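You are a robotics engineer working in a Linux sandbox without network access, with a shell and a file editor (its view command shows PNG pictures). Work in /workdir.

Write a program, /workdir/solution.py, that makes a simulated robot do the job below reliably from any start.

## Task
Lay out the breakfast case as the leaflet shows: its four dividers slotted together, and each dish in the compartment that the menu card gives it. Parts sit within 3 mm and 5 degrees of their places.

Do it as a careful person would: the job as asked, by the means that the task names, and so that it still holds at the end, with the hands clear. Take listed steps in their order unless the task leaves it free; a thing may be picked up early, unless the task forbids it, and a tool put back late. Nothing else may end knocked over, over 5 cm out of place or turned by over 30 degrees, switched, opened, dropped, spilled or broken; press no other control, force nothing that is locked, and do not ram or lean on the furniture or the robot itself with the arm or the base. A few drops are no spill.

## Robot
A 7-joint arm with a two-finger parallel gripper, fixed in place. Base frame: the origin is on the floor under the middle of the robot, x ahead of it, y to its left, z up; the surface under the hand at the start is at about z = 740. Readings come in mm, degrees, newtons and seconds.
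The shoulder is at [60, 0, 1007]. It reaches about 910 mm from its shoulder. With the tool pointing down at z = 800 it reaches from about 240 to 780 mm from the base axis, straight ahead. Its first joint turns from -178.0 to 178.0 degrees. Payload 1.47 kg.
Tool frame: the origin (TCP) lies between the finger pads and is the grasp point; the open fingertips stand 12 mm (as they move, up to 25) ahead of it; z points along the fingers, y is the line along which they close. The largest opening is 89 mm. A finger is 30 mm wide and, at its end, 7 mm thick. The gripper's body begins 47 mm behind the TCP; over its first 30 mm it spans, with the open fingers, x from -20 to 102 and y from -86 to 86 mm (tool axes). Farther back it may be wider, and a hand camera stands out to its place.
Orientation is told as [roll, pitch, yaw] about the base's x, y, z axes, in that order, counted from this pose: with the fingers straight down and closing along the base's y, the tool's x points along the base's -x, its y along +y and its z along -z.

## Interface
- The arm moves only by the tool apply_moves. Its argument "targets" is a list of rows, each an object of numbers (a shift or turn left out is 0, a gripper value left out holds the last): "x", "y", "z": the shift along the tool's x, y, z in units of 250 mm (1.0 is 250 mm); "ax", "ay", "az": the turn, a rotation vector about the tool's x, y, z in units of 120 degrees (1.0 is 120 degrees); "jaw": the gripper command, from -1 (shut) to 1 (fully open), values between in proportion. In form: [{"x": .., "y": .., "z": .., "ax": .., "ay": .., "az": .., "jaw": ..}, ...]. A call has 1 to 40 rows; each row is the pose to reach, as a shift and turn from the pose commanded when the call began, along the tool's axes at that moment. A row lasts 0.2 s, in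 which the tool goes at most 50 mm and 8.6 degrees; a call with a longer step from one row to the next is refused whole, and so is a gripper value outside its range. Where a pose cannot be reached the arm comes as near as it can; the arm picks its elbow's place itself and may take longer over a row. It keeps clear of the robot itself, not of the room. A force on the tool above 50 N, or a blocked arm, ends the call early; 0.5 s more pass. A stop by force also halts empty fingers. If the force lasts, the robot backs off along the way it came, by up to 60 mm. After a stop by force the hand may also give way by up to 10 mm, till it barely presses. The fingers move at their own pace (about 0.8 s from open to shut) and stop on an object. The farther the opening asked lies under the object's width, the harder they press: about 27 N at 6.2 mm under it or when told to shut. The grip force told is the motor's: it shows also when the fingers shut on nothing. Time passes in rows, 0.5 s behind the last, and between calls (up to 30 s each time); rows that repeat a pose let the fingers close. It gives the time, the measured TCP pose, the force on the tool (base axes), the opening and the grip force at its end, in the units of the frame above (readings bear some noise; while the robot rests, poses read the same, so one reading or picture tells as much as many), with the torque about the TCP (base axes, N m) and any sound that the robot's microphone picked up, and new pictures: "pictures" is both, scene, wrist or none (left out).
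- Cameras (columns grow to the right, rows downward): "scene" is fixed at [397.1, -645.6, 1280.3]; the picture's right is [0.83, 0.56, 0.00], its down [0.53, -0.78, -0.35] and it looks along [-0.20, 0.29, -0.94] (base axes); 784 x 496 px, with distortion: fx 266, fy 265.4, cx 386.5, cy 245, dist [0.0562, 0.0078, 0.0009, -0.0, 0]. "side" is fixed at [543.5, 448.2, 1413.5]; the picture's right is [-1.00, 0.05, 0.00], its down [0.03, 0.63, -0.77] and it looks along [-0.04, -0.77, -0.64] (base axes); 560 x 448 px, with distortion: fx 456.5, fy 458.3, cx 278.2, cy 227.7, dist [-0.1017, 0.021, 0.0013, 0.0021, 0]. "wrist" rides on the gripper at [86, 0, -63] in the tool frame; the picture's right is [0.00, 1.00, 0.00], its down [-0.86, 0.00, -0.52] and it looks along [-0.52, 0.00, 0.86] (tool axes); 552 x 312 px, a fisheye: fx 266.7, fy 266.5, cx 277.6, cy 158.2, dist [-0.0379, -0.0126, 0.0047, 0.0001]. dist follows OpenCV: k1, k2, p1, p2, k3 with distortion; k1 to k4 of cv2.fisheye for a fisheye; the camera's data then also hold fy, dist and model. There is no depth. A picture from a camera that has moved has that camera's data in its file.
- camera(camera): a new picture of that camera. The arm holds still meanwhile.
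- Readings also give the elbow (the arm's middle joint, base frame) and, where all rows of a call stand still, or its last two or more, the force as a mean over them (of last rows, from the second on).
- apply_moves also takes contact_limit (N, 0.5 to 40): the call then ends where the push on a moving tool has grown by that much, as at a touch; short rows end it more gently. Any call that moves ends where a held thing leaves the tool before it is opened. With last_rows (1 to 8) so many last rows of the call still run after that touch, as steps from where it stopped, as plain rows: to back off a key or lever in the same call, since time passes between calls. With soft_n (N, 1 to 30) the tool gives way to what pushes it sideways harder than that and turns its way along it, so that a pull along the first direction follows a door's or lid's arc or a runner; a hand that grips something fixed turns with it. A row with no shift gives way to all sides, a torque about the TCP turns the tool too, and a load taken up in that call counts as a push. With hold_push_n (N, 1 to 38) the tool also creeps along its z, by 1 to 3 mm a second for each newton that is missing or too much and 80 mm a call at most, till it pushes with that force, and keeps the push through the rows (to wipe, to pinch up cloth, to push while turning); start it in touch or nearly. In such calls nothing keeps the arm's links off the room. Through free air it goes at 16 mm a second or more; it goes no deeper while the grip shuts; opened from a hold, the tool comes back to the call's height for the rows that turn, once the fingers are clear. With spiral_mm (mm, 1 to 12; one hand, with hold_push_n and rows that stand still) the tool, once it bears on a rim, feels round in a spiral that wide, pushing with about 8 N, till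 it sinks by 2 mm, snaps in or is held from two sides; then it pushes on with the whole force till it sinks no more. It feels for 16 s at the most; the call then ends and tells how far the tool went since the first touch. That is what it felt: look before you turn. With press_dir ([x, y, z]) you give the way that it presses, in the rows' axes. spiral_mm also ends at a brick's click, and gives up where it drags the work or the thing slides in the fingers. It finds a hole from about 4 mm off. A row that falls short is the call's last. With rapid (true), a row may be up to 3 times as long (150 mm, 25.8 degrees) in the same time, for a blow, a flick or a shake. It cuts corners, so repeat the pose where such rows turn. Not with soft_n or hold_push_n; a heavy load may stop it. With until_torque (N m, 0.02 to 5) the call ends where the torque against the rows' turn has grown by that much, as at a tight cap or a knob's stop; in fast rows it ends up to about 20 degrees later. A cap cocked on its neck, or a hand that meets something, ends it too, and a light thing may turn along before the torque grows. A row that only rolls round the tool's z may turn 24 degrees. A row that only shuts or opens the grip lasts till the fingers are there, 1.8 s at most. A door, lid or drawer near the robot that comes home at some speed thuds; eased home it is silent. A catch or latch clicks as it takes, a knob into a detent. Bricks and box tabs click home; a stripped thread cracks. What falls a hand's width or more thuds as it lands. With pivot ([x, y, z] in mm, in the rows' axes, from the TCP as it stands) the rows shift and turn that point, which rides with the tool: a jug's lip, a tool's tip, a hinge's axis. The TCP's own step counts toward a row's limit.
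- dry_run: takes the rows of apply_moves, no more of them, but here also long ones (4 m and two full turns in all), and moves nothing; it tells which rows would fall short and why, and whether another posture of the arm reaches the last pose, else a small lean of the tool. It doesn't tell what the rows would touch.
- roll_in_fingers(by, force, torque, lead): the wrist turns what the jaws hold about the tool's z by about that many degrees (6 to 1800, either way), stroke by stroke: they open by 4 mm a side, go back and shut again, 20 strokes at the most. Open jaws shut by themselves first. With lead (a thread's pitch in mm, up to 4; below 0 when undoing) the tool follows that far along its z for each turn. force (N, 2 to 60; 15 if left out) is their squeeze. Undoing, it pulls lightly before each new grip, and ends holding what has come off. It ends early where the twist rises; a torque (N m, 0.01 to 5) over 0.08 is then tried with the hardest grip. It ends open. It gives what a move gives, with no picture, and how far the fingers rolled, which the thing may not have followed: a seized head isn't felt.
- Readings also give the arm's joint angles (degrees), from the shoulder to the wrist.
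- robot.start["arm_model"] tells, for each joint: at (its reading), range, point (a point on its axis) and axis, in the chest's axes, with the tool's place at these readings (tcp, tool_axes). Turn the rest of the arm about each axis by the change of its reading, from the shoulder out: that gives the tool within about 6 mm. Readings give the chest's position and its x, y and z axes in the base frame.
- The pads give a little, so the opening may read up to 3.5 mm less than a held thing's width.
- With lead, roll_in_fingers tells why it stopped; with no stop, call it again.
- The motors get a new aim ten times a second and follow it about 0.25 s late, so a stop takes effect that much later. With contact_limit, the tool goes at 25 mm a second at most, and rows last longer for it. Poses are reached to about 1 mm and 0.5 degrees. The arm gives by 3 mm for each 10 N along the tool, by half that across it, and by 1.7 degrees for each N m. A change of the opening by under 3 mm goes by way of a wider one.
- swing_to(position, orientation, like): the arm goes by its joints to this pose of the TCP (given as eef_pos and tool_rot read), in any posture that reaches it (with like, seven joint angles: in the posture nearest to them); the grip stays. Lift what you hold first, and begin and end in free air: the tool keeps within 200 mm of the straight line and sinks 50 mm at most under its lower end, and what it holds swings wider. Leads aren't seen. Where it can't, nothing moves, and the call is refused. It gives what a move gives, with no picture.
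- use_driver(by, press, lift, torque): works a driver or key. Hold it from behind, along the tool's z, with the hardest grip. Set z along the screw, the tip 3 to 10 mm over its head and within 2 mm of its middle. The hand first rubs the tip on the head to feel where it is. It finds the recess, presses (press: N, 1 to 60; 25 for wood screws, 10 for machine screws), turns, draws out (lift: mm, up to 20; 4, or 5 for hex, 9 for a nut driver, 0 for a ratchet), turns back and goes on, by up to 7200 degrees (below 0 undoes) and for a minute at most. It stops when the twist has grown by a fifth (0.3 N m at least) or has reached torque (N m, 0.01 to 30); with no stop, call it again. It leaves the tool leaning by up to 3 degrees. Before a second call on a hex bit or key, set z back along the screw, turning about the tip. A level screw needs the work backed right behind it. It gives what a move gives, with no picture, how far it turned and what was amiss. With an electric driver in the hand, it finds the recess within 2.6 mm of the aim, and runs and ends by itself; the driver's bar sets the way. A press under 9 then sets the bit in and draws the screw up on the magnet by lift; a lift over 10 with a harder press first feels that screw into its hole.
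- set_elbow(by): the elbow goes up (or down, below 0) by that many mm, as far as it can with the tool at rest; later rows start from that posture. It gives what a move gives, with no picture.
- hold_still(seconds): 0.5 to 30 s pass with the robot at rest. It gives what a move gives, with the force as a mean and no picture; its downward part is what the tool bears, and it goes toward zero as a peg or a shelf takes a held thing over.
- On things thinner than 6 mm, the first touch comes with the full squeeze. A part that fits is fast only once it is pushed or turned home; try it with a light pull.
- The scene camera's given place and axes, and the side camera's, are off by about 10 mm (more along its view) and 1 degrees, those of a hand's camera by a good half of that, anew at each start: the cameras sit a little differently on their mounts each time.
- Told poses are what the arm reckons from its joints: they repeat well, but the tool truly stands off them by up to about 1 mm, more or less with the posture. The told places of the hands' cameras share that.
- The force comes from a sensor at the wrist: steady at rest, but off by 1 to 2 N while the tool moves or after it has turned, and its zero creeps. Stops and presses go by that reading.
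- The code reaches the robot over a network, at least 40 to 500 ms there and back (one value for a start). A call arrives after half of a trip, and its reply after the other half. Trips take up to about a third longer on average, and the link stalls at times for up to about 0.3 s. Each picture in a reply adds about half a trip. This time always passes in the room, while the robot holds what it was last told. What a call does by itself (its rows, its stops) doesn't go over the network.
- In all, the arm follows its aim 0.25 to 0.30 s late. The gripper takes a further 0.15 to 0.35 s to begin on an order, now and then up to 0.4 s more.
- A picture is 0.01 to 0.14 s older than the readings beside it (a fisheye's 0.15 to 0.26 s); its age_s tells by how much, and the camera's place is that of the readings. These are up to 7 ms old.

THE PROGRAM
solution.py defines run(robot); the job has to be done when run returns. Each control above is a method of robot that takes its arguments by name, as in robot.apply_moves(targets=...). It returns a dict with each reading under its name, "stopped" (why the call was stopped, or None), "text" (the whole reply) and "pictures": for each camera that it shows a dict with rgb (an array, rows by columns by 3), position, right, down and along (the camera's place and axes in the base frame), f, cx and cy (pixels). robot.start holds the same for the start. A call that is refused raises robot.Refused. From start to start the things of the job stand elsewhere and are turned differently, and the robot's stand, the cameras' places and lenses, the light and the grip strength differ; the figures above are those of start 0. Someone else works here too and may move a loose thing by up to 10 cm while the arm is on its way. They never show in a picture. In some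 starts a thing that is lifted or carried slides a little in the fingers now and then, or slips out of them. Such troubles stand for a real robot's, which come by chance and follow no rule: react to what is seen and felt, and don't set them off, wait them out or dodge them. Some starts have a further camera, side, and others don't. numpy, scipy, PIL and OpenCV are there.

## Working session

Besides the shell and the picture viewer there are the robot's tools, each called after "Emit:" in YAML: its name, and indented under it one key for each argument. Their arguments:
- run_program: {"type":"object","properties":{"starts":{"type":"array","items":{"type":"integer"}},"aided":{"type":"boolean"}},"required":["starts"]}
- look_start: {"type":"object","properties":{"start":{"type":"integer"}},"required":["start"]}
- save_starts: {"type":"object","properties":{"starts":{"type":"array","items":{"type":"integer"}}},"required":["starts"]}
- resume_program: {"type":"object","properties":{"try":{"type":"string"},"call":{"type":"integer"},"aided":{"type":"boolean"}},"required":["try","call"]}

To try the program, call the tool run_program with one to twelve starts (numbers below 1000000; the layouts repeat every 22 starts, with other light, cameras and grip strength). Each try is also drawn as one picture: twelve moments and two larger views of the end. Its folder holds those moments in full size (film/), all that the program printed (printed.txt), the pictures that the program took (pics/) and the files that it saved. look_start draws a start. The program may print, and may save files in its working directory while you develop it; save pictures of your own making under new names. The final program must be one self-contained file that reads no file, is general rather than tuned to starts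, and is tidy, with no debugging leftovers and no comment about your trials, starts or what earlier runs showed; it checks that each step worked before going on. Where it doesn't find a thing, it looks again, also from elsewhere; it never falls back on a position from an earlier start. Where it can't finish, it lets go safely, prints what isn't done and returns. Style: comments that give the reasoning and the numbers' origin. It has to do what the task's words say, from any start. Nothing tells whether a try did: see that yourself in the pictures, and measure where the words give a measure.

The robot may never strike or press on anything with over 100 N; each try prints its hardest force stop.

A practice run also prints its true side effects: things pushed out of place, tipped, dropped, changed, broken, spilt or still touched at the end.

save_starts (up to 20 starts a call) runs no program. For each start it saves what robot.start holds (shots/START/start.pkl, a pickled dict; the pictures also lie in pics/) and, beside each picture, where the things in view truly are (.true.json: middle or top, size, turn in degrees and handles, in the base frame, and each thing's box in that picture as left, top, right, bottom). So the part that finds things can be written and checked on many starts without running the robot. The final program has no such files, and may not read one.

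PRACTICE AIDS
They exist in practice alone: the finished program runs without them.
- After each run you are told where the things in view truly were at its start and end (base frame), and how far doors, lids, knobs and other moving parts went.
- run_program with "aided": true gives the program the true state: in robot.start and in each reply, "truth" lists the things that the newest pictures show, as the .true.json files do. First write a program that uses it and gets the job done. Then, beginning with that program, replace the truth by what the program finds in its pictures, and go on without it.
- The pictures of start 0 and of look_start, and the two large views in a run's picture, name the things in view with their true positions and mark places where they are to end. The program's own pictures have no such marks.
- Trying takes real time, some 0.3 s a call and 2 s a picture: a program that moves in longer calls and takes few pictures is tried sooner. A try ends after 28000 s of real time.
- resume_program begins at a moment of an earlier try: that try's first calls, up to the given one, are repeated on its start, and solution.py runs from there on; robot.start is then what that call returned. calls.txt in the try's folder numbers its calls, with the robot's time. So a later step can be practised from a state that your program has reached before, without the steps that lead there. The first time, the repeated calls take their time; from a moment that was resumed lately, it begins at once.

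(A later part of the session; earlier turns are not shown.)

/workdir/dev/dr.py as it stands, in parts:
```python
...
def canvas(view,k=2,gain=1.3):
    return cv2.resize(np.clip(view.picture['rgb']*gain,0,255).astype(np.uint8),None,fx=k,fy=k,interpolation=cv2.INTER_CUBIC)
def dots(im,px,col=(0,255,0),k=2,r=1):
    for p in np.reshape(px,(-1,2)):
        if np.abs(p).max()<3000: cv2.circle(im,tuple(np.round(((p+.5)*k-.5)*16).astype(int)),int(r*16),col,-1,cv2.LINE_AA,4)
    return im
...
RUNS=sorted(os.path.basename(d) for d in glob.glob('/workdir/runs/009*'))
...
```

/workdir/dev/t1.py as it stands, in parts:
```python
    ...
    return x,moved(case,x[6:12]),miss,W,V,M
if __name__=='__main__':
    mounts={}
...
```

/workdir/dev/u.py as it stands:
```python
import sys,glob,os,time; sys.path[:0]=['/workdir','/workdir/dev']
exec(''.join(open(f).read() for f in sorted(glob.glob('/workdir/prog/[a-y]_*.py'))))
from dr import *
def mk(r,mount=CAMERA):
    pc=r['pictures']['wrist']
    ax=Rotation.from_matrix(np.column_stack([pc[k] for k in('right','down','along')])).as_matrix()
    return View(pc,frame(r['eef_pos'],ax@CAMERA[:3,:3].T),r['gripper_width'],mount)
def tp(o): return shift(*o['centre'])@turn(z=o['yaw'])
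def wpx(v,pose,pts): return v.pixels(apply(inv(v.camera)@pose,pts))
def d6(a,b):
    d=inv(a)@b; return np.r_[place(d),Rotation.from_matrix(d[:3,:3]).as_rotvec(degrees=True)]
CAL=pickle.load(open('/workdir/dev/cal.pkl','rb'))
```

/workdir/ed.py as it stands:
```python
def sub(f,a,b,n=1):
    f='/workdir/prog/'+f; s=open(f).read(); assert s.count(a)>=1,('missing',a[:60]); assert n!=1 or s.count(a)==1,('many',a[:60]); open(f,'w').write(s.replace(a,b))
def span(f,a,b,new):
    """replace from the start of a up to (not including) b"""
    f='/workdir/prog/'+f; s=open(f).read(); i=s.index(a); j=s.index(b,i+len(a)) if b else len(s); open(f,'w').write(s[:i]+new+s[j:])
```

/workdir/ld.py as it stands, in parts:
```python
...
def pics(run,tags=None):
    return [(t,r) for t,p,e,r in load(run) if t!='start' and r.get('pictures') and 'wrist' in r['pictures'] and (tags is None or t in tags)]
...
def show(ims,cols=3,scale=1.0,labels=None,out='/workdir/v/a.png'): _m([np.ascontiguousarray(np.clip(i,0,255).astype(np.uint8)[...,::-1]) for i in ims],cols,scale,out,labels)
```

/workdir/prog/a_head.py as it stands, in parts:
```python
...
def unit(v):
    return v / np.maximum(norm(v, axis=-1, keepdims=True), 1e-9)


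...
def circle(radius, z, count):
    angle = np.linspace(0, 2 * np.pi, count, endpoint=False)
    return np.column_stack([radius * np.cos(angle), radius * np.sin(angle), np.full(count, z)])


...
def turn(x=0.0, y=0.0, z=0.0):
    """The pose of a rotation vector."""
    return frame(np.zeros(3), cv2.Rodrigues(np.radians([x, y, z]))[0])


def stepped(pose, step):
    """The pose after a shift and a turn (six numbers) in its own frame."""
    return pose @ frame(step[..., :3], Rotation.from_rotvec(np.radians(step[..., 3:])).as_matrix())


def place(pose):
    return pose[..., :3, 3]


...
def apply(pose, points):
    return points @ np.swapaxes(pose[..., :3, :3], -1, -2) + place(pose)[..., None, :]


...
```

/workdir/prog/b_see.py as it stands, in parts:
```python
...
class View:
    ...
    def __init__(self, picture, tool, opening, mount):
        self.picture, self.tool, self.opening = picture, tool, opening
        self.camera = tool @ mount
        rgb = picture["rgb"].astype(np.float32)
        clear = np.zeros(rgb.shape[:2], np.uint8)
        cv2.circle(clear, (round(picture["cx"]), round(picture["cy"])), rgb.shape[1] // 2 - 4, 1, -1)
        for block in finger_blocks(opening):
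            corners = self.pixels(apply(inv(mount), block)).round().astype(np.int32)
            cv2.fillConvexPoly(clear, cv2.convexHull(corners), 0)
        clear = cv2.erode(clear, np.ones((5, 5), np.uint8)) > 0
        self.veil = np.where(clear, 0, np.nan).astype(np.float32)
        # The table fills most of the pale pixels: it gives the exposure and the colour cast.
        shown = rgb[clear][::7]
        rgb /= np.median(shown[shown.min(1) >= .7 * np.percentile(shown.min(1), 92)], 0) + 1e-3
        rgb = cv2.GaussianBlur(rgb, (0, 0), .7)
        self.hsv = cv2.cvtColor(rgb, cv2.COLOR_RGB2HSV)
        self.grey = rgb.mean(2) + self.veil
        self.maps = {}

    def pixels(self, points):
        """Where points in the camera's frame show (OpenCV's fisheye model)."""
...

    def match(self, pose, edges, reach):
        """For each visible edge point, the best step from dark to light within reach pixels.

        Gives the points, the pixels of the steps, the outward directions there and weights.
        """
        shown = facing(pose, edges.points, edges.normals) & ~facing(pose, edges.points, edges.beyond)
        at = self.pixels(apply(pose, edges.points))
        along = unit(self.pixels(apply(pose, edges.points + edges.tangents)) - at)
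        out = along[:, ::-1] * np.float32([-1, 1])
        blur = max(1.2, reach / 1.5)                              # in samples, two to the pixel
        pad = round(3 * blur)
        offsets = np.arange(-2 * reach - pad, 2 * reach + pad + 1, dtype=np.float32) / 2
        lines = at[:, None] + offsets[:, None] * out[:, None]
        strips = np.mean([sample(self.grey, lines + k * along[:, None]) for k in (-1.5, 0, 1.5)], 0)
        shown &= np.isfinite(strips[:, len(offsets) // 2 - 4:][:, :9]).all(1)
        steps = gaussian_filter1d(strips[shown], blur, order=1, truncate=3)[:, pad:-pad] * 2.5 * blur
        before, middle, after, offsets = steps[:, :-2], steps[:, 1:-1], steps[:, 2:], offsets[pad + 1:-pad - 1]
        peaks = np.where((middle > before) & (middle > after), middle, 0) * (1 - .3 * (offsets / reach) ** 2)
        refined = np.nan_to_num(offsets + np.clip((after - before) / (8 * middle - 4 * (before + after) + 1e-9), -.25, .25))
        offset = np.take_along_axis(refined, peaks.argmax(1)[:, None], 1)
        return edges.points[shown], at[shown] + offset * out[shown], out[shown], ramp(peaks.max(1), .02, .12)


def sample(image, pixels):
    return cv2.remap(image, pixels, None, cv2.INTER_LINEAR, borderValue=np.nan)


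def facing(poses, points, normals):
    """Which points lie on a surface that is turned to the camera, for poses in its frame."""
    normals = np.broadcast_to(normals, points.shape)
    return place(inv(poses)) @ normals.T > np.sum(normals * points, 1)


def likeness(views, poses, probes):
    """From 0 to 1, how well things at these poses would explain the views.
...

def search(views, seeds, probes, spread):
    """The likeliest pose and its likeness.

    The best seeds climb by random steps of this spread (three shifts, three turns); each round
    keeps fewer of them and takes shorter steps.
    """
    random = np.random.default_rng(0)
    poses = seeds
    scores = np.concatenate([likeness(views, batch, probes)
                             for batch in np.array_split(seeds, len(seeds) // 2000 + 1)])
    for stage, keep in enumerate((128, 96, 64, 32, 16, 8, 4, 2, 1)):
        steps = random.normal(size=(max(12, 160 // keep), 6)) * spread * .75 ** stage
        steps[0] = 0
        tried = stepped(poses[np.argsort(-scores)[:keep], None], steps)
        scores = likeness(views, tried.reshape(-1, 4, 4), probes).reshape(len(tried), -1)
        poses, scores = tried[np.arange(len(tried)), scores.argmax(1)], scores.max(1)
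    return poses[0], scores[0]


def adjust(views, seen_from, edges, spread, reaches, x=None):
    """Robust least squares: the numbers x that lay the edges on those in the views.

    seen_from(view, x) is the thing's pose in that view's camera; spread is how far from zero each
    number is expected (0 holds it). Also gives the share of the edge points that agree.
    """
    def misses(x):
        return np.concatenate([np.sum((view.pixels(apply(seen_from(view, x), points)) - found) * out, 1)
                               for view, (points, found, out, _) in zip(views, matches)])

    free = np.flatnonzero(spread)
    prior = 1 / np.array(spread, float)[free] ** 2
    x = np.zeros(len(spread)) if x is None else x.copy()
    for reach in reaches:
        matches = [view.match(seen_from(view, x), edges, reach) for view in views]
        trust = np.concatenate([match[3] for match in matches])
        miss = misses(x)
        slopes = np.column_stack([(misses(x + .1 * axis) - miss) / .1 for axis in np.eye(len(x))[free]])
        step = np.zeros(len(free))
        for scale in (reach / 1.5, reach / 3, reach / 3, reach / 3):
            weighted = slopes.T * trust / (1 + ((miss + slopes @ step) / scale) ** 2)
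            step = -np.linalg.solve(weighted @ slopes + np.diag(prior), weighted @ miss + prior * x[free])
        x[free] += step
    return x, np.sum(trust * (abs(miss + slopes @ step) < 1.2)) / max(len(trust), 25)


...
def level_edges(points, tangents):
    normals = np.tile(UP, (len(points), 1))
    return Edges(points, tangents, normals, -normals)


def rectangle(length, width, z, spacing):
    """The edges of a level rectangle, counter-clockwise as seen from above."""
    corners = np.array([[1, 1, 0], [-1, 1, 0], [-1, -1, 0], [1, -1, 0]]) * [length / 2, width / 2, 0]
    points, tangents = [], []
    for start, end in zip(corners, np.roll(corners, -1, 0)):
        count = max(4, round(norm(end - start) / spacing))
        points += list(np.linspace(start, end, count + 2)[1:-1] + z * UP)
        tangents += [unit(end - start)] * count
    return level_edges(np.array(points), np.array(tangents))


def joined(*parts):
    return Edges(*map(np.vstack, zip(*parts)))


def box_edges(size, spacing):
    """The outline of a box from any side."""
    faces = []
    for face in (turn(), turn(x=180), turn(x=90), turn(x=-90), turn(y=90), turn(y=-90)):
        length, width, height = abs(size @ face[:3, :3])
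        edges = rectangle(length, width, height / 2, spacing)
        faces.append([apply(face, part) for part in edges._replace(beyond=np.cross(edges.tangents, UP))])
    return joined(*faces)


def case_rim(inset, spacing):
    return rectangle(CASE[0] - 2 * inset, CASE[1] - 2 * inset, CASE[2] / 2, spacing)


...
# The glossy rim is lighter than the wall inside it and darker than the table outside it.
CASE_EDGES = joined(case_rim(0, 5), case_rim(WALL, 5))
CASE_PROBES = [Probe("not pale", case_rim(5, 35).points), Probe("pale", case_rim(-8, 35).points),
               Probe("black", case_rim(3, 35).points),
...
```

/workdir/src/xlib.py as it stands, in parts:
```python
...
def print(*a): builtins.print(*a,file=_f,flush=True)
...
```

View /workdir/v/a.png

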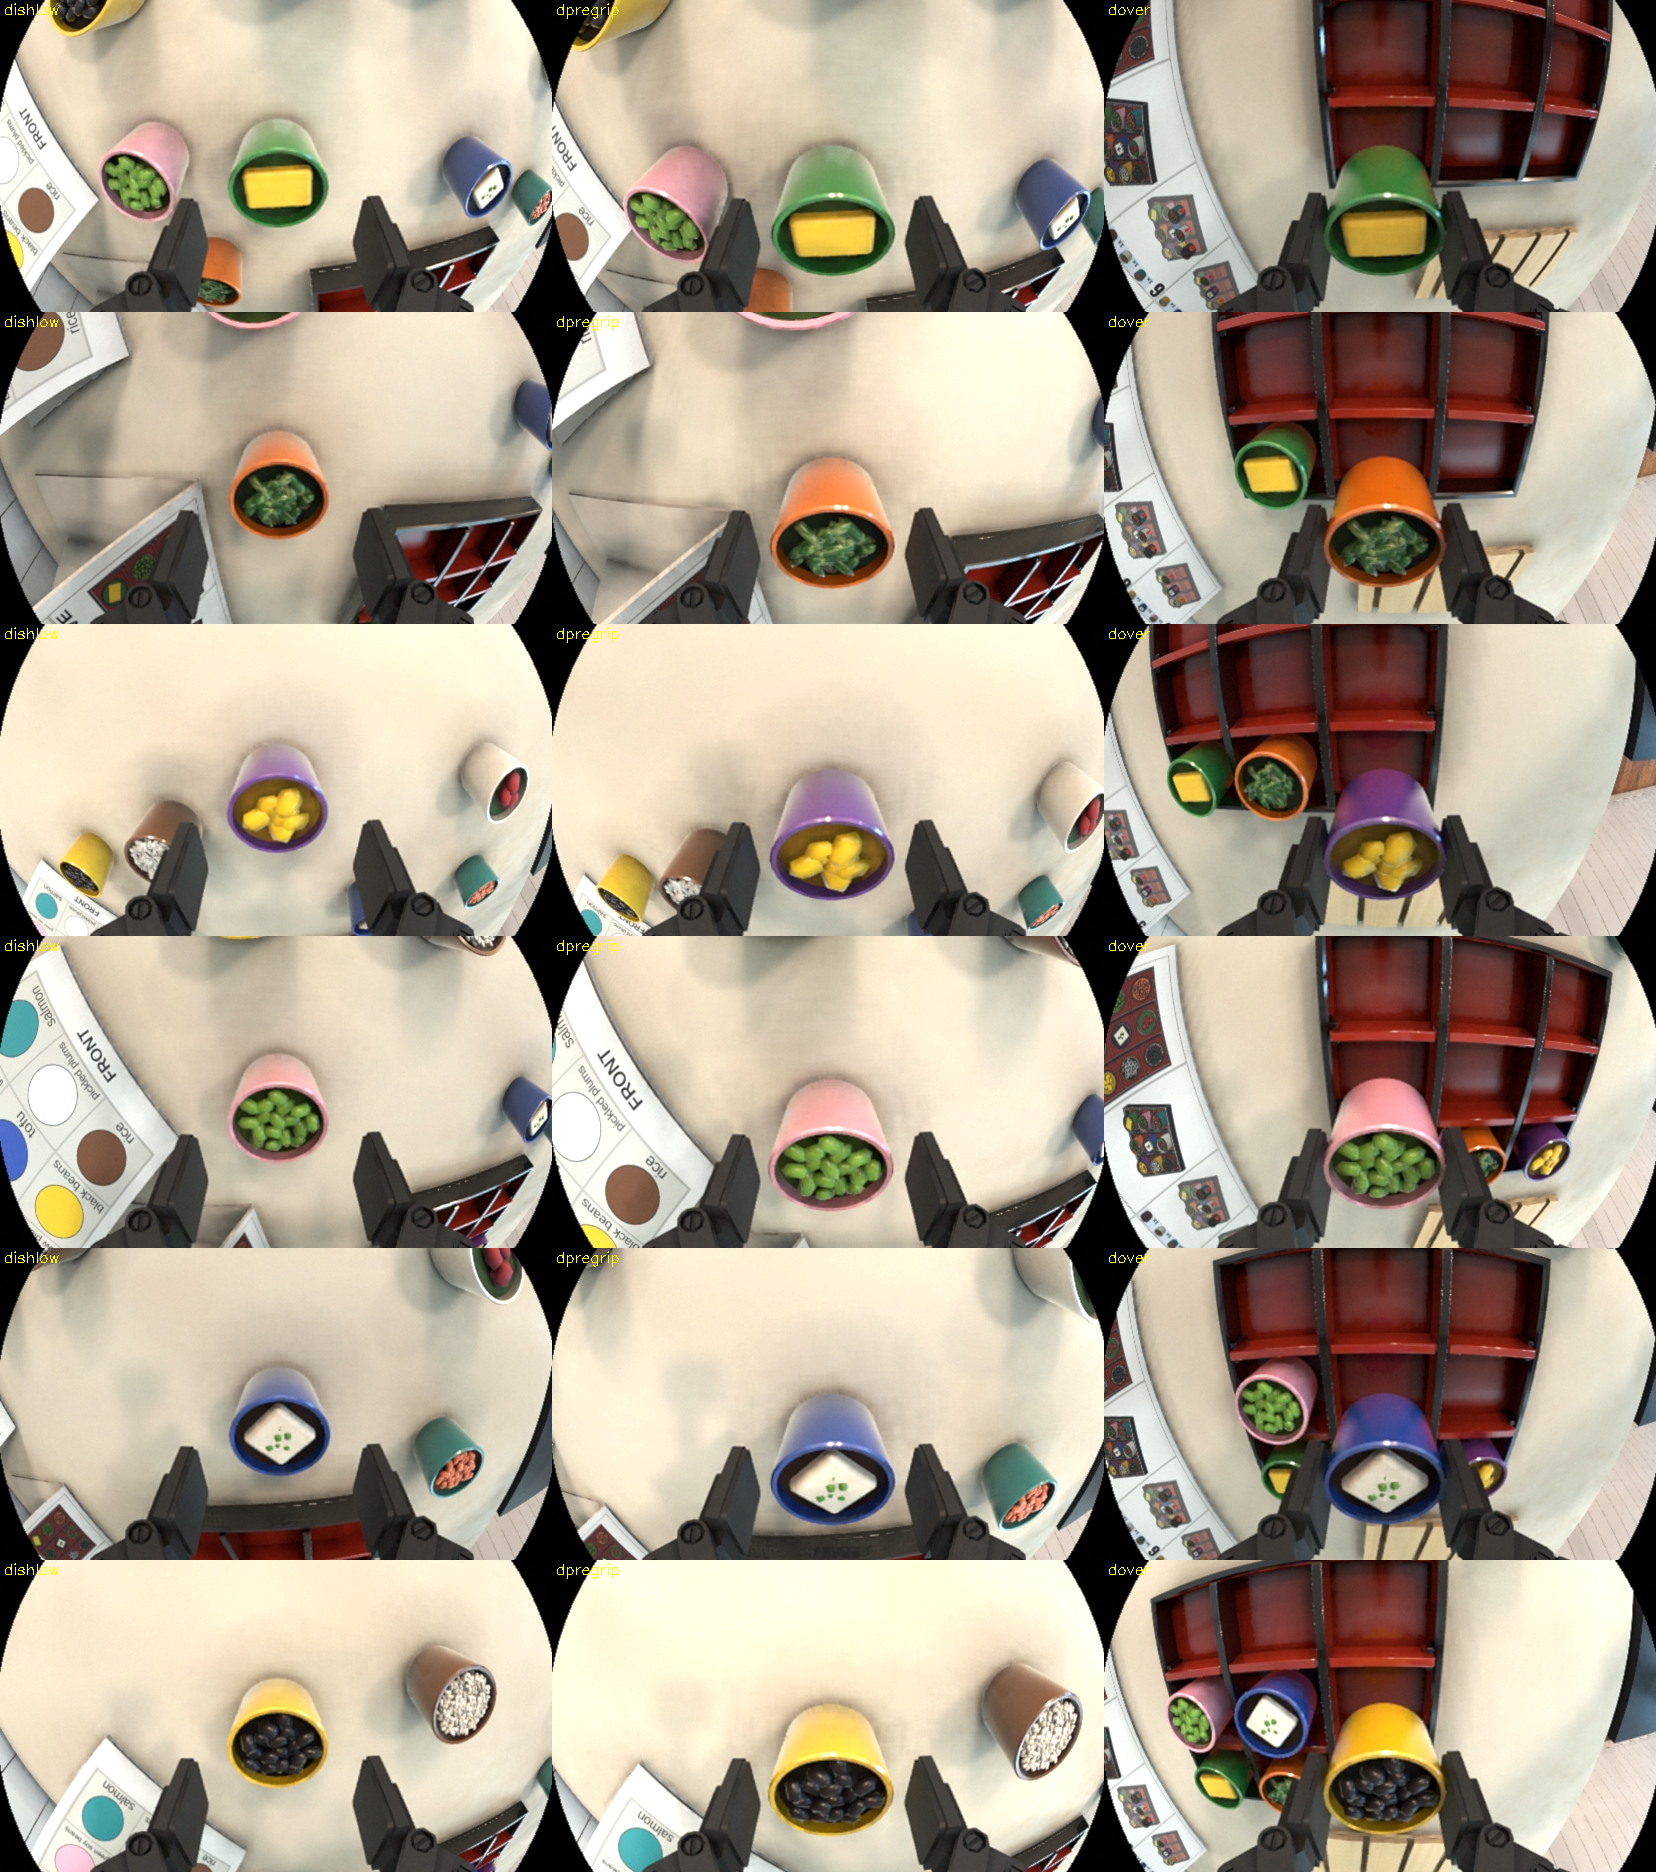

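```bash
cd /workdir && cat > dev/s5.py <<'E'
from u import *
def nearest(r,name):
    c=[o for o in r['truth'] if o['name'].endswith(name)]
    return min(c,key=lambda o:norm(np.array(o['centre'])[:2]-r['eef_pos'][:2])) if c else None
ims=[]
for R,k in zip([RUNS[1],RUNS[1],RUNS[2],RUNS[3],RUNS[4],RUNS[5]],[7,8,2,0,8,7]):
    m,case=CAL[R]; P=pics(R,['dover']); t,r=P[min(k,len(P)-1)]
    o=nearest(r,'dish'); v=mk(r,m); tr=tp(o); tr[2,3]=np.mean(o['foot_top_z'])
    p,q=fit([v],tr,DISH_EDGES,[4,4,3,0,0,0],(4,3,2)); print(d6(tr,p).round(1),q)
    im=canvas(v,3,1.6)
    for rr,z in ((23.3,22.5),(26,22.5),(23,-22.5)): dots(im,wpx(v,p,circle(rr,z,36)),k=3,r=.8)
    ims.append(im[3*130:3*295,3*200:3*360])
show(ims,3,1)
E
python3 dev/s5.py
```

```text
[-0.  -0.3  1.3  0.   0.   0. ] 0.9787252
[ 2.3  2.3  3.4  0.   0.  -0. ] 0.5067197
[-0.6  3.4  3.8  0.   0.   0. ] 0.77088815
[-0.3  0.7  1.2  0.   0.  -0. ] 0.88452196
[ 2.3 -3.5  4.   0.   0.  -0. ] 0.48227406
[ 2.3 -0.5  3.3  0.   0.  -0. ] 0.49018997
```

View /workdir/v/a.png

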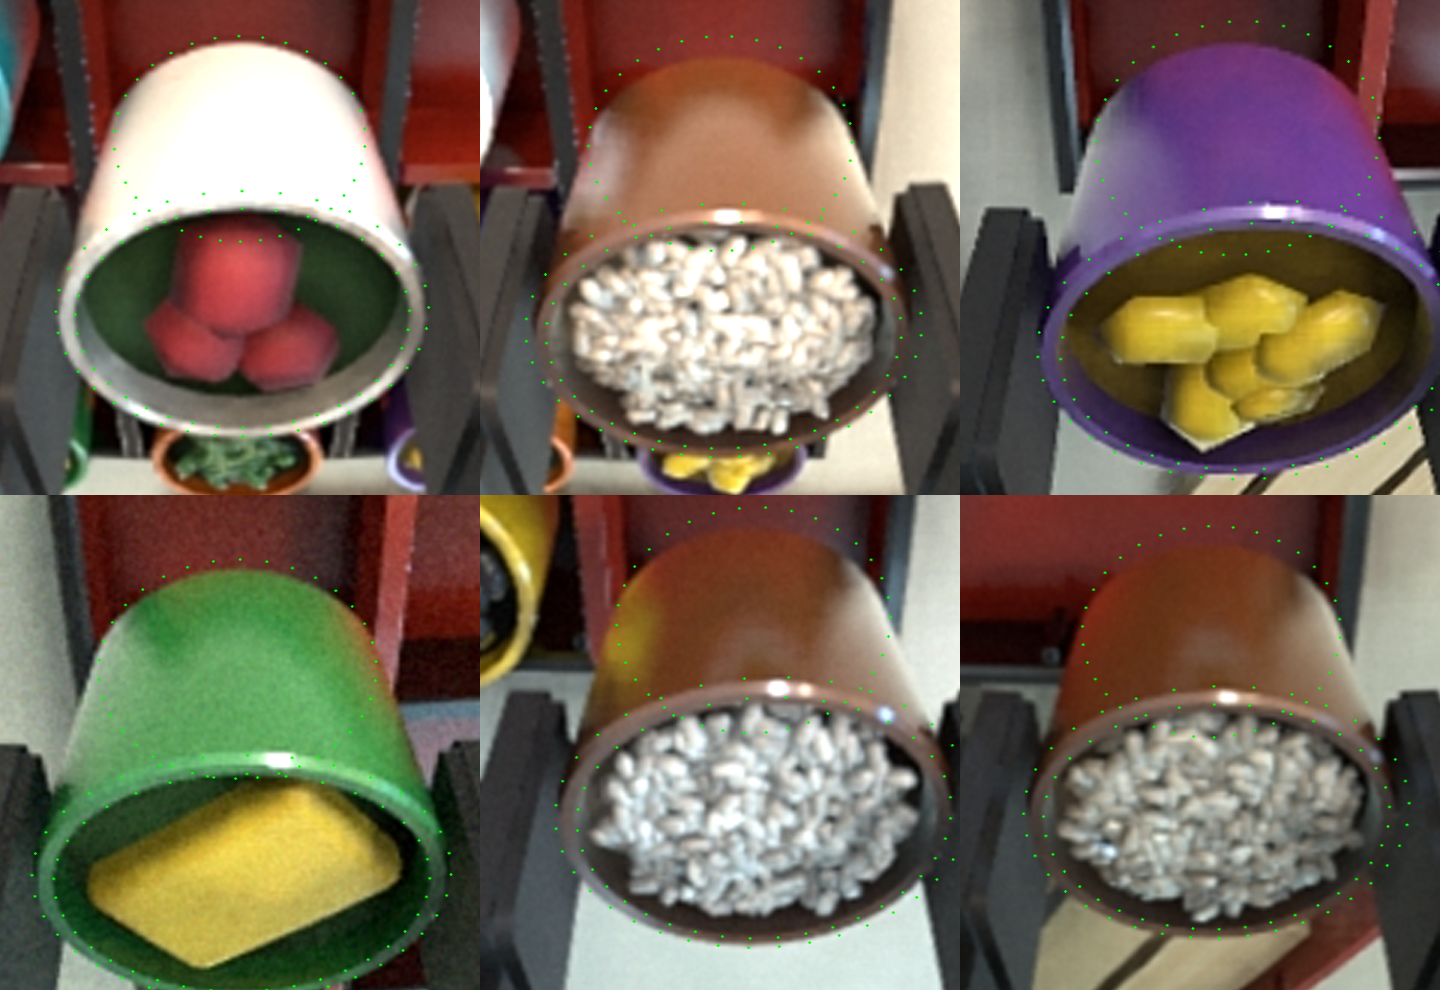

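```bash
cd /workdir && cat > dev/s6.py <<'E'
from u import *
rnd=np.random.default_rng(1)
def nearest(r,name):
    c=[o for o in r['truth'] if o['name'].endswith(name)]
    return min(c,key=lambda o:norm(np.array(o['centre'])[:2]-r['eef_pos'][:2])) if c else None
SIG=float(os.environ.get('SIG',.9)); HALF=float(os.environ.get('HALF',.02))
def slopes(v):
    im=np.sqrt(cv2.GaussianBlur(v.picture['rgb'].astype(np.float32)/180,(0,0),SIG))+v.veil[...,None]
    v.sl=np.gradient(im,axis=(1,0))
    return v
def contrast(v,poses,edges):
    seen=inv(v.camera)@poses
    at=v.pixels(apply(seen,edges.points)); along=unit(v.pixels(apply(seen[:1],edges.points+edges.tangents))-at[:1])
    g=norm(sample(v.sl[0],at)*along[...,1:]-sample(v.sl[1],at)*along[...,:1],axis=-1)
    return np.nan_to_num(g/(g+HALF),nan=.4).mean(1)
def climb(score, seeds, spread):
    random = np.random.default_rng(0)
    poses = seeds; scores=score(seeds)
    for stage, keep in enumerate((128, 96, 64, 32, 16, 8, 4, 2, 1,1,1)):
        steps = random.normal(size=(max(12, 160 // keep), 6)) * spread * .75 ** stage
        steps[0] = 0
        tried = stepped(poses[np.argsort(-scores)[:keep], None], steps)
        scores = score(tried.reshape(-1, 4, 4)).reshape(len(tried), -1)
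        poses, scores = tried[np.arange(len(tried)), scores.argmax(1)], scores.max(1)
    return poses[0], scores[0]
def trace(v,pose,edges,spread):
    seen=inv(v.camera)@pose; spread=np.array(spread,float)
    shown = facing(seen, edges.points, edges.normals) & ~facing(seen, edges.points, edges.beyond)
    e=Edges(*[a[shown] for a in edges])
    return climb(lambda p:contrast(v,p,e),stepped(pose,np.random.default_rng(0).normal(size=(1500,6))*spread),spread/3)
o_=circle(1,0,60); tg=np.cross(UP,o_); up=np.tile(UP,(60,1)); wall=o_-.07*UP
RI,RO,RF=[float(os.environ.get(k,d)) for k,d in (('RI',23.3),('RO',25.8),('RF',22.7))]
DE=joined(level_edges(circle(RI,22.3,60),tg),Edges(circle(RO,22.3,60),tg,up,wall),Edges(circle(RF,-22.5,60),tg,wall,-up))
def rep(tag,E,extra=''):
    E=np.array(E); print(tag,len(E),'mean',E.mean(0).round(2),'sd',E.std(0).round(2),'min',E.min(0).round(2),'max',E.max(0).round(2),extra)
if __name__=='__main__':
  t0=time.time()
  for tag in sys.argv[1].split(','):
    E=[];N=[]
    for R in RUNS:
        m,case=CAL[R]
        for t,r in pics(R,[tag]):
            o=nearest(r,'dish'); v=slopes(mk(r,m)); tr=tp(o)
            tr[2,3]=np.mean(o['foot_top_z']); tr[:3,:3]=(v.tool@DOWN)[:3,:3]
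            if norm((place(tr)-place(v.tool))[:2])>15: continue
            sp=np.array([3,1,3,0,2,0] if tag=='dover' else [4,4,0,0,0,0])
            p,q=trace(v,stepped(tr,rnd.normal(size=6)*sp*.6),DE,sp)
            E.append([*d6(tr,p)[[0,1,2,4]],q]); N.append(o['name'][:3])
    rep(tag,E,{n:np.array(E)[np.array(N)==n,:2].std(0).max().round(1).item() for n in set(N)})
  print(time.time()-t0)
E
export OMP_NUM_THREADS=1; python3 dev/s6.py dish,dishlow,dafter & python3 dev/s6.py dpregrip,dover; wait
```

```text
dpregrip 89 mean [1.86 0.06 0.   0.   0.77] sd [0.71 0.66 0.   0.   0.04] min [ 0.04 -1.18 -0.   -0.    0.67] max [3.69 1.29 0.   0.   0.84] {'pin': 0.8, 'gre': 0.6, 'tea': 0.5, 'whi': 0.6, 'blu': 0.7, 'bro': 0.9, 'yel': 0.9, 'ora': 0.7, 'pur': 0.7}
dover 85 mean [ 1.43  0.08  0.73 -0.15  0.71] sd [0.53 0.67 0.57 0.59 0.03] min [ 0.43 -1.4  -0.93 -0.97  0.63] max [2.72 1.69 1.95 1.94 0.78] {'pin': 0.7, 'gre': 0.7, 'tea': 0.8, 'whi': 0.7, 'blu': 0.7, 'bro': 0.9, 'yel': 0.7, 'ora': 0.4, 'pur': 0.4}
13.047696828842163
dish 90 mean [ 0.89 -0.02 -0.    0.    0.82] sd [0.58 0.63 0.   0.   0.03] min [-0.43 -1.5  -0.   -0.    0.75] max [2.57 1.36 0.   0.   0.87] {'pur': 0.6, 'blu': 0.6, 'bro': 0.7, 'yel': 0.7, 'whi': 0.8, 'ora': 0.5, 'pin': 0.7, 'tea': 0.6, 'gre': 0.5}
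dishlow 88 mean [ 1.21 -0.29 -0.   -0.    0.8 ] sd [0.66 0.8  0.   0.   0.03] min [-0.54 -1.79 -0.   -0.    0.72] max [3.39 1.59 0.   0.   0.85] {'pur': 1.0, 'blu': 0.7, 'bro': 0.9, 'yel': 0.8, 'whi': 0.6, 'ora': 0.8, 'pin': 0.8, 'tea': 0.9, 'gre': 0.6}
dafter 86 mean [ 1.01  0.68 -0.   -0.    0.84] sd [1.8  1.25 0.   0.   0.06] min [-9.73 -2.47 -0.   -0.    0.59] max [3.77 3.56 0.   0.   0.91] {'pur': 2.9, 'blu': 1.4, 'bro': 1.2, 'yel': 1.0, 'whi': 1.2, 'ora': 3.5, 'pin': 0.9, 'tea': 1.4, 'gre': 1.9}
18.95642876625061
```

```bash
cd /workdir && cat > dev/s7.py <<'E'
from s6 import *
S=[]
for R in RUNS:
    m,case=CAL[R]
    for t,r in pics(R,['dishlow','dpregrip','dover'])[::2]:
        o=nearest(r,'dish'); v=slopes(mk(r,m)); tr=tp(o)
        tr[2,3]=np.mean(o['foot_top_z']); tr[:3,:3]=(v.tool@DOWN)[:3,:3]
        if norm((place(tr)-place(v.tool))[:2])>15: continue
        p,q=trace(v,tr,DE,[2,2,2,0,0,0]); del v.hsv,v.grey,v.veil; v.picture=dict(v.picture,rgb=None)
        S.append((v,p,d6(tr,p),t))
for t in ('dishlow','dpregrip','dover'): rep(t,[s[2] for s in S if s[3]==t])
for name,r0,z0,sel in (('in near',23.3,22.3,o_[:,0]>.5),('in side',23.3,22.3,abs(o_[:,0])<.4),('in far',23.3,22.3,o_[:,0]<-.5),('out side',25.8,22.3,abs(o_[:,0])<.3),('out far',25.8,22.3,o_[:,0]<-.5),('foot',22.7,-22.5,o_[:,0]>.6)):
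    ds=np.arange(-2,2.1,.33)
    q=[np.mean([contrast(v,p[None],level_edges(circle(r0+d,z0,60)[sel],tg[sel]))[0] for v,p,_,_ in S]) for d in ds]
    print(name,np.round(q,2),(r0+ds[np.argmax(q)]).round(1))
E
python3 dev/s7.py
```

```text
dishlow 49 mean [ 1.16 -0.27  0.09  0.   -0.    0.  ] sd [0.45 0.82 0.91 0.   0.   0.  ] min [ 0.34 -1.79 -2.61 -0.   -0.   -0.  ] max [2.24 1.17 2.35 0.   0.   0.  ] 
dpregrip 39 mean [ 1.44  0.07  0.57 -0.    0.   -0.  ] sd [0.58 0.72 0.64 0.   0.   0.  ] min [ 0.42 -1.04 -1.61 -0.   -0.   -0.  ] max [3.2  1.44 1.71 0.   0.   0.  ] 
dover 48 mean [ 1.34 -0.04  0.82 -0.   -0.    0.  ] sd [0.49 0.72 0.48 0.   0.   0.  ] min [ 0.55 -1.43 -0.72 -0.   -0.   -0.  ] max [2.32 1.43 1.89 0.   0.   0.  ] 
in near [0.56 0.63 0.71 0.77 0.81 0.84 0.85 0.84 0.83 0.8  0.77 0.78 0.8 ] 23.3
in side [0.5  0.49 0.51 0.58 0.64 0.69 0.7  0.69 0.67 0.63 0.55 0.56 0.61] 23.3
in far [0.51 0.53 0.57 0.65 0.75 0.82 0.85 0.84 0.83 0.79 0.74 0.71 0.7 ] 23.3
out side [0.68 0.65 0.58 0.54 0.6  0.63 0.65 0.64 0.62 0.57 0.49 0.39 0.31] 23.8
out far [0.84 0.81 0.76 0.72 0.7  0.69 0.63 0.54 0.57 0.62 0.61 0.55 0.47] 23.8
foot [0.55 0.55 0.55 0.54 0.54 0.54 0.54 0.54 0.53 0.53 0.52 0.52 0.52] 20.7
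```

```bash
cd /workdir && sed -i 's/^DE=joined(level_edges(circle(RI,22.3,60),tg),/DE=joined(Edges(circle(RI,22.3,60),tg,up,-wall-.6*UP),/' dev/s6.py && python3 dev/s7.py
```

```text
dishlow 49 mean [ 1.37 -0.26 -0.5   0.   -0.    0.  ] sd [0.75 0.84 1.42 0.   0.   0.  ] min [ 0.35 -1.76 -5.25 -0.   -0.   -0.  ] max [4.29 1.14 1.64 0.   0.   0.  ] 
dpregrip 39 mean [ 2.11  0.07 -0.68 -0.    0.   -0.  ] sd [1.12 0.77 1.8  0.   0.   0.  ] min [ 0.01 -1.64 -4.02 -0.   -0.   -0.  ] max [4.2  1.59 1.81 0.   0.   0.  ] 
dover 48 mean [ 2.34 -0.06 -0.82 -0.   -0.    0.  ] sd [1.05 0.89 1.56 0.   0.   0.  ] min [ 0.45 -2.2  -3.08 -0.   -0.   -0.  ] max [4.46 1.51 2.32 0.   0.   0.  ] 
in near [0.53 0.56 0.61 0.65 0.68 0.71 0.73 0.74 0.76 0.78 0.8  0.83 0.84] 25.3
in side [0.52 0.51 0.52 0.56 0.61 0.65 0.67 0.68 0.67 0.64 0.59 0.59 0.62] 23.6
in far [0.53 0.57 0.63 0.71 0.78 0.83 0.86 0.84 0.82 0.77 0.73 0.7  0.66] 23.3
out side [0.67 0.65 0.61 0.58 0.61 0.64 0.65 0.64 0.62 0.59 0.53 0.44 0.36] 23.8
out far [0.83 0.79 0.75 0.71 0.68 0.63 0.6  0.58 0.61 0.62 0.58 0.5  0.42] 23.8
foot [0.56 0.55 0.55 0.54 0.54 0.54 0.54 0.54 0.53 0.53 0.53 0.53 0.52] 20.7
```

```bash
cd /workdir && sed -i 's/^for name,r0,z0,sel in/o_=-o_\nfor name,r0,z0,sel in/; s/\[2,2,2,0,0,0\]/[2,2,0,0,0,0]/; s/np.arange(-2,2.1,.33)/np.arange(-3,3.1,.5)/' dev/s7.py && python3 dev/s7.py;  RF=21 RI=23 python3 dev/s7.py
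```

```text
dishlow 49 mean [ 1.14 -0.26  0.    0.   -0.    0.  ] sd [0.61 0.82 0.   0.   0.   0.  ] min [-0.57 -1.77 -0.   -0.   -0.   -0.  ] max [2.32 1.12 0.   0.   0.   0.  ] 
dpregrip 39 mean [ 1.78  0.08 -0.   -0.    0.   -0.  ] sd [0.62 0.69 0.   0.   0.   0.  ] min [ 0.59 -0.97 -0.   -0.   -0.   -0.  ] max [3.62 1.3  0.   0.   0.   0.  ] 
dover 48 mean [ 1.98 -0.09  0.   -0.   -0.    0.  ] sd [0.61 0.9  0.   0.   0.   0.  ] min [ 0.58 -2.33 -0.   -0.   -0.   -0.  ] max [3.45 2.46 0.   0.   0.   0.  ] 
in near [0.52 0.51 0.51 0.56 0.66 0.79 0.85 0.83 0.78 0.72 0.69 0.61 0.57] 23.3
in side [0.57 0.54 0.51 0.5  0.56 0.65 0.69 0.69 0.64 0.55 0.6  0.64 0.63] 23.3
in far [0.5  0.49 0.53 0.62 0.72 0.79 0.83 0.84 0.82 0.79 0.78 0.8  0.79] 23.8
out side [0.64 0.69 0.68 0.63 0.55 0.6  0.64 0.63 0.58 0.47 0.33 0.28 0.28] 23.3
out far [0.79 0.83 0.84 0.82 0.79 0.78 0.8  0.79 0.76 0.69 0.59 0.48 0.38] 23.8
foot [0.29 0.31 0.35 0.42 0.53 0.63 0.64 0.56 0.44 0.38 0.39 0.41 0.42] 22.7
dishlow 49 mean [-0.08 -0.17  0.    0.   -0.    0.  ] sd [0.94 0.7  0.   0.   0.   0.  ] min [-2.01 -1.6  -0.   -0.   -0.   -0.  ] max [2.42 0.98 0.   0.   0.   0.  ] 
dpregrip 39 mean [ 0.35  0.2  -0.   -0.    0.   -0.  ] sd [0.78 0.71 0.   0.   0.   0.  ] min [-0.94 -1.08 -0.   -0.   -0.   -0.  ] max [2.72 1.7  0.   0.   0.   0.  ] 
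dover 48 mean [ 0.3  0.9  0.  -0.  -0.   0. ] sd [0.57 0.91 0.   0.   0.   0.  ] min [-0.85 -0.81 -0.   -0.   -0.   -0.  ] max [1.83 3.54 0.   0.   0.   0.  ] 
in near [0.54 0.62 0.72 0.81 0.84 0.84 0.79 0.71 0.6  0.57 0.61 0.59 0.49] 22.3
in side [0.55 0.55 0.54 0.53 0.57 0.65 0.68 0.66 0.6  0.58 0.61 0.64 0.62] 23.3
in far [0.57 0.54 0.51 0.5  0.52 0.58 0.68 0.76 0.81 0.83 0.84 0.83 0.8 ] 25.3
out side [0.65 0.68 0.67 0.6  0.57 0.6  0.64 0.63 0.57 0.45 0.34 0.29 0.29] 23.3
out far [0.58 0.68 0.76 0.81 0.83 0.84 0.83 0.8  0.77 0.73 0.72 0.67 0.59] 25.3
foot [0.43 0.51 0.59 0.61 0.55 0.45 0.39 0.37 0.39 0.41 0.42 0.42 0.41] 21.2
```

```bash
cd /workdir && sed -i 's/^DE=.*/DE=joined(Edges(circle(23.3,23.2,60),tg,up,-wall-.3*UP),Edges(circle(25.8,21.9,60),tg,up,wall),Edges(circle(21.2,-22.5,60),tg,wall,-up))/' dev/s6.py && export OMP_NUM_THREADS=1; python3 dev/s6.py dish,dishlow,dafter & python3 dev/s6.py dpregrip,dover; wait
cat > dev/s8.py <<'E'
from s6 import *
ims=[]
for tag in sys.argv[1].split(','):
    E=[];N=[]
    for R in RUNS:
        m,case=CAL[R]
        for t,r in pics(R,[tag]):
            o=nearest(r,'divider'); size=DIVIDER['red' if 'red' in o['name'] else 'black']; v=slopes(mk(r,m))
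            tr=tp(o)
            if norm((place(tr)-place(v.tool))[:2])>40 or o['tilt']>5: continue
            if tr[:3,0]@v.tool[:3,0]<0: tr=tr@turn(z=180)
            sp=np.array([2,.5,2,0,1,.3] if tag=='over' else [3,2,0,0,0,1])
            p,q=trace(v,stepped(tr,rnd.normal(size=6)*sp*.6),box_edges(size-[.5,.5,.5],3),sp)
            E.append([*d6(tr,p)[[0,1,2,4,5]],q]); N.append('red' in o['name'])
    E=np.array(E);N=np.array(N)
    rep(tag+' red',E[N]); rep(tag+' blk',E[~N])
E
python3 dev/s8.py rack,racklow & python3 dev/s8.py pregrip,over; wait
```

```text
dpregrip 89 mean [ 0.69  0.15 -0.    0.    0.74] sd [0.83 0.69 0.   0.   0.04] min [-0.94 -1.3  -0.   -0.    0.64] max [2.94 1.8  0.   0.   0.8 ] {'yel': 0.9, 'pur': 0.6, 'blu': 0.7, 'whi': 0.9, 'pin': 0.8, 'ora': 0.6, 'bro': 0.9, 'gre': 0.6, 'tea': 0.6}
dover 85 mean [-0.21  0.1   1.04  0.53  0.7 ] sd [1.28 0.69 2.11 0.82 0.04] min [-2.75 -1.6  -7.52 -3.38  0.61] max [4.97 1.48 4.56 3.62 0.76] {'yel': 0.7, 'pur': 0.8, 'blu': 1.1, 'whi': 1.2, 'pin': 1.3, 'ora': 0.8, 'bro': 1.2, 'gre': 0.7, 'tea': 2.3}
10.005339860916138
dish 90 mean [-0.76  0.03 -0.    0.    0.79] sd [0.58 0.6  0.   0.   0.02] min [-2.01 -1.3  -0.   -0.    0.73] max [0.97 1.42 0.   0.   0.83] {'blu': 0.6, 'ora': 0.5, 'tea': 0.6, 'yel': 0.7, 'bro': 0.6, 'gre': 0.5, 'pur': 0.7, 'whi': 0.6, 'pin': 0.6}
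dishlow 88 mean [-0.09 -0.17 -0.   -0.    0.76] sd [0.86 0.79 0.   0.   0.03] min [-1.69 -1.74 -0.   -0.    0.69] max [2.67 1.91 0.   0.   0.82] {'blu': 0.7, 'ora': 0.7, 'tea': 0.7, 'yel': 0.7, 'bro': 1.2, 'gre': 0.8, 'pur': 0.9, 'whi': 0.7, 'pin': 0.6}
dafter 86 mean [-0.33  0.7  -0.   -0.    0.81] sd [1.73 1.75 0.   0.   0.05] min [ -9.73 -10.35  -0.    -0.     0.59] max [4.7  4.12 0.   0.   0.88] {'blu': 1.5, 'ora': 3.5, 'tea': 1.3, 'yel': 1.0, 'bro': 1.6, 'gre': 1.3, 'pur': 3.3, 'whi': 1.2, 'pin': 0.9}
15.26671552658081
rack red 23 mean [-1.85  0.26  0.    0.   -0.2   0.75] sd [0.82 0.49 0.   0.   0.33 0.02] min [-3.45 -0.86  0.    0.   -0.69  0.7 ] max [-0.2   1.1   0.    0.    0.61  0.78] 
rack blk 19 mean [-2.79 -0.03  0.    0.   -0.1   0.77] sd [1.09 0.63 0.   0.   0.37 0.02] min [-5.9  -1.87  0.    0.   -0.68  0.73] max [-1.19  1.01  0.    0.    0.64  0.82] 
racklow red 23 mean [-0.99  0.12  0.    0.   -0.12  0.73] sd [1.27 0.57 0.   0.   0.33 0.03] min [-3.62 -1.21  0.    0.   -0.56  0.68] max [0.74 1.14 0.   0.   0.53 0.79] 
racklow blk 19 mean [-0.8  -0.01  0.    0.   -0.1   0.74] sd [1.38 0.49 0.   0.   0.36 0.04] min [-4.14 -0.96  0.    0.   -0.74  0.66] max [1.21 0.89 0.   0.   0.61 0.81] 
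pregrip red 23 mean [-0.95  0.12  0.    0.   -0.19  0.66] sd [1.55 0.54 0.   0.   0.34 0.03] min [-5.14 -0.81  0.    0.   -0.81  0.61] max [0.99 1.48 0.   0.   0.48 0.72] 
pregrip blk 19 mean [-0.69 -0.06  0.    0.   -0.13  0.68] sd [1.49 0.56 0.   0.   0.36 0.03] min [-4.98 -1.16  0.    0.   -0.75  0.62] max [0.94 0.82 0.   0.   0.54 0.74] 
over red 44 mean [ 1.05 -0.3  -1.58 -1.01 -0.02  0.52] sd [1.42 0.71 2.72 1.21 0.34 0.02] min [-0.24 -1.78 -5.73 -3.2  -0.88  0.49] max [6.1  1.15 7.35 1.16 0.73 0.56] 
over blk 38 mean [ 0.57 -0.13 -3.06 -1.65 -0.09  0.57] sd [2.12 0.79 1.99 1.16 0.44 0.03] min [-4.51 -1.58 -7.26 -3.23 -0.94  0.52] max [4.97 1.39 1.64 1.32 0.65 0.62] 
```

```bash
cd /workdir && python3 - <<'E'
from ed import *
sub('b_see.py','''        rgb /= np.median(shown[shown.min(1) >= .7 * np.percentile(shown.min(1), 92)], 0) + 1e-3
        rgb = cv2.GaussianBlur(rgb, (0, 0), .7)
''','''        rgb /= np.median(shown[shown.min(1) >= .7 * np.percentile(shown.min(1), 92)], 0) + 1e-3
        rgb = cv2.GaussianBlur(rgb, (0, 0), .7)
        self.tones = np.sqrt(rgb) + self.veil[..., None]          # the root brings out dark edges
''')
sub('b_see.py','''    def match(self, pose, edges, reach):''','''    def outline(self, pose, edges):
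        """The edge points that show at a pose in the camera's frame, their pixels and normals."""
        at = self.pixels(apply(pose, edges.points))
        along = unit(self.pixels(apply(pose, edges.points + edges.tangents)) - at)
        shown = (facing(pose, edges.points, edges.normals) & ~facing(pose, edges.points, edges.beyond)
                 & np.isfinite(sample(self.veil, at[None])[0]))
        return edges.points[shown], at[shown], along[shown, ::-1] * np.float32([-1, 1])

    def match(self, pose, edges, reach):''')
span('b_see.py','def search(','def adjust(','''def search(score, seeds, spread):
    """The pose with the highest score, and that score.

    The best seeds climb by random steps of this spread (three shifts, three turns); each round
    keeps fewer of them and takes shorter steps.
    """
    random = np.random.default_rng(0)
    poses = seeds
    scores = np.concatenate([score(batch) for batch in np.array_split(seeds, len(seeds) // 2000 + 1)])
    for stage, keep in enumerate((128, 96, 64, 32, 16, 8, 4, 2, 1)):
        steps = random.normal(size=(max(12, 160 // keep), 6)) * spread * .75 ** stage
        steps[0] = 0
        tried = stepped(poses[np.argsort(-scores)[:keep], None], steps)
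        scores = score(tried.reshape(-1, 4, 4)).reshape(len(tried), -1)
        poses, scores = tried[np.arange(len(tried)), scores.argmax(1)], scores.max(1)
    return poses[0], scores[0]


def find(views, seeds, probes, spread):
    return search(lambda poses: likeness(views, poses, probes), seeds, spread)


def trace(views, pose, edges, spread):
    """The pose nearby whose edges lie best on those in the views, and their contrast (0 to 1)."""
    outlines = [(view, *view.outline(inv(view.camera) @ pose, edges)) for view in views]

    def contrast(poses):
        strengths = [np.zeros((len(poses), 1))]
        for view, points, at, out in outlines:
            if len(points):
                moved = view.pixels(apply(inv(view.camera) @ poses, points)) - at
                there = at + out * np.sum(moved * out, -1, keepdims=True)
                step = norm(sample(view.tones, there + out) - sample(view.tones, there - out), axis=-1)
                strengths.append(np.nan_to_num(step / (step + .06), nan=.25))   # the grain gives .25
        return np.hstack(strengths).mean(1)

    steps = np.random.default_rng(1).normal(size=(1500, 6)) * spread
    return search(contrast, stepped(pose, steps), np.array(spread) / 3)


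''')
span('b_see.py','def rectangle(','def joined(','''def rectangle(length, width, z, count):
    """So many points on each edge of a level rectangle, counter-clockwise as seen from above."""
    corners = np.array([[1, 1, 0], [-1, 1, 0], [-1, -1, 0], [1, -1, 0]]) * [length / 2, width / 2, 0]
    sides = np.roll(corners, -1, 0) - corners
    points = corners + np.linspace(0, 1, count + 2)[1:-1, None, None] * sides + z * UP
    return level_edges(points.reshape(-1, 3), np.tile(unit(sides), (count, 1)))


''')
sub('b_see.py','def box_edges(size, spacing)','def box_edges(size, count)')
sub('b_see.py','height / 2, spacing)','height / 2, count)')
sub('b_see.py','def case_rim(inset, spacing)','def case_rim(inset, count)')
sub('b_see.py','CASE[2] / 2, spacing)','CASE[2] / 2, count)')
sub('b_see.py',', 35).points',', 6).points',0)
sub('b_see.py','case_rim(0, 5)','case_rim(0, 42)',0)
sub('b_see.py','case_rim(WALL, 5)','case_rim(WALL, 42)',0)
E
cat >> dev/u.py <<'E'
def nearest(r,name):
    c=[o for o in r['truth'] if o['name'].endswith(name)]
    return min(c,key=lambda o:norm(np.array(o['centre'])[:2]-r['eef_pos'][:2])) if c else None
def rep(tag,E,extra=''):
    E=np.array(E); print(tag,len(E),'mean',E.mean(0).round(2),'sd',E.std(0).round(2),'min',E.min(0).round(2),'max',E.max(0).round(2),extra)
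rnd=np.random.default_rng(1)
E
cat > dev/s8.py <<'E'
from u import *
ims=[]
for tag in sys.argv[1].split(','):
    E=[];N=[]
    for R in RUNS:
        m,case=CAL[R]
        for t,r in pics(R,[tag]):
            o=nearest(r,'divider'); size=DIVIDER['red' if 'red' in o['name'] else 'black']; v=mk(r,m)
            tr=tp(o)
            if norm((place(tr)-place(v.tool))[:2])>40 or o['tilt']>5: continue
            if tr[:3,0]@v.tool[:3,0]<0: tr=tr@turn(z=180)
            sp=np.array([2,.5,2,0,1,.3] if tag=='over' else [3,2,0,0,0,1])
            ed=box_edges(size-[.5,.5,.5],20)
            p,q=trace([v],stepped(tr,rnd.normal(size=6)*sp*.6),ed,sp)
            E.append([*d6(tr,p)[[0,1,2,4,5]],q]); N.append('red' in o['name'])
            if len(E)%7==0:
                im=canvas(v,6,1.5); dots(im,v.outline(inv(v.camera)@p,ed)[1][::3],k=6); c=wpx(v,p,size[None]*[.5,0,.5])[0]*6
                ims.append(cv2.getRectSubPix(im,(260,260),(float(c[0]),float(c[1]))))
    E=np.array(E);N=np.array(N)
    rep(tag+' red',E[N]); rep(tag+' blk',E[~N])
show(ims,6,1)
E
python3 dev/s8.py rack,racklow,over
```

```text
rack red 23 mean [-1.64  0.28  0.    0.   -0.09  0.69] sd [0.75 0.47 0.   0.   0.34 0.07] min [-2.74 -0.69  0.    0.   -0.63  0.52] max [-0.1   1.09  0.    0.    0.44  0.78] 
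rack blk 19 mean [-1.86 -0.05  0.    0.   -0.02  0.71] sd [0.76 0.6  0.   0.   0.38 0.07] min [-3.38 -1.84  0.    0.   -0.63  0.56] max [-0.05  1.06  0.    0.    0.69  0.82] 
racklow red 23 mean [-1.08  0.19  0.    0.   -0.12  0.67] sd [1.28 0.56 0.   0.   0.45 0.08] min [-3.7  -1.19  0.    0.   -0.69  0.52] max [0.7  1.01 0.   0.   1.07 0.78] 
racklow blk 19 mean [-0.8  -0.05  0.    0.   -0.16  0.71] sd [1.26 0.48 0.   0.   0.4  0.05] min [-4.31 -0.98  0.    0.   -0.98  0.62] max [0.92 0.92 0.   0.   0.5  0.8 ] 
over red 44 mean [ 1.18 -0.04  1.09 -0.4  -0.01  0.71] sd [1.8  0.58 3.5  1.18 0.32 0.06] min [-1.27 -1.43 -6.87 -2.39 -0.66  0.5 ] max [6.69 0.98 7.53 2.26 0.69 0.79] 
over blk 38 mean [ 0.79 -0.    0.77 -0.98  0.03  0.71] sd [2.   0.49 3.11 1.22 0.32 0.05] min [-2.46 -1.21 -4.45 -3.38 -0.66  0.56] max [5.71 0.99 8.46 1.62 0.85 0.78] 
```

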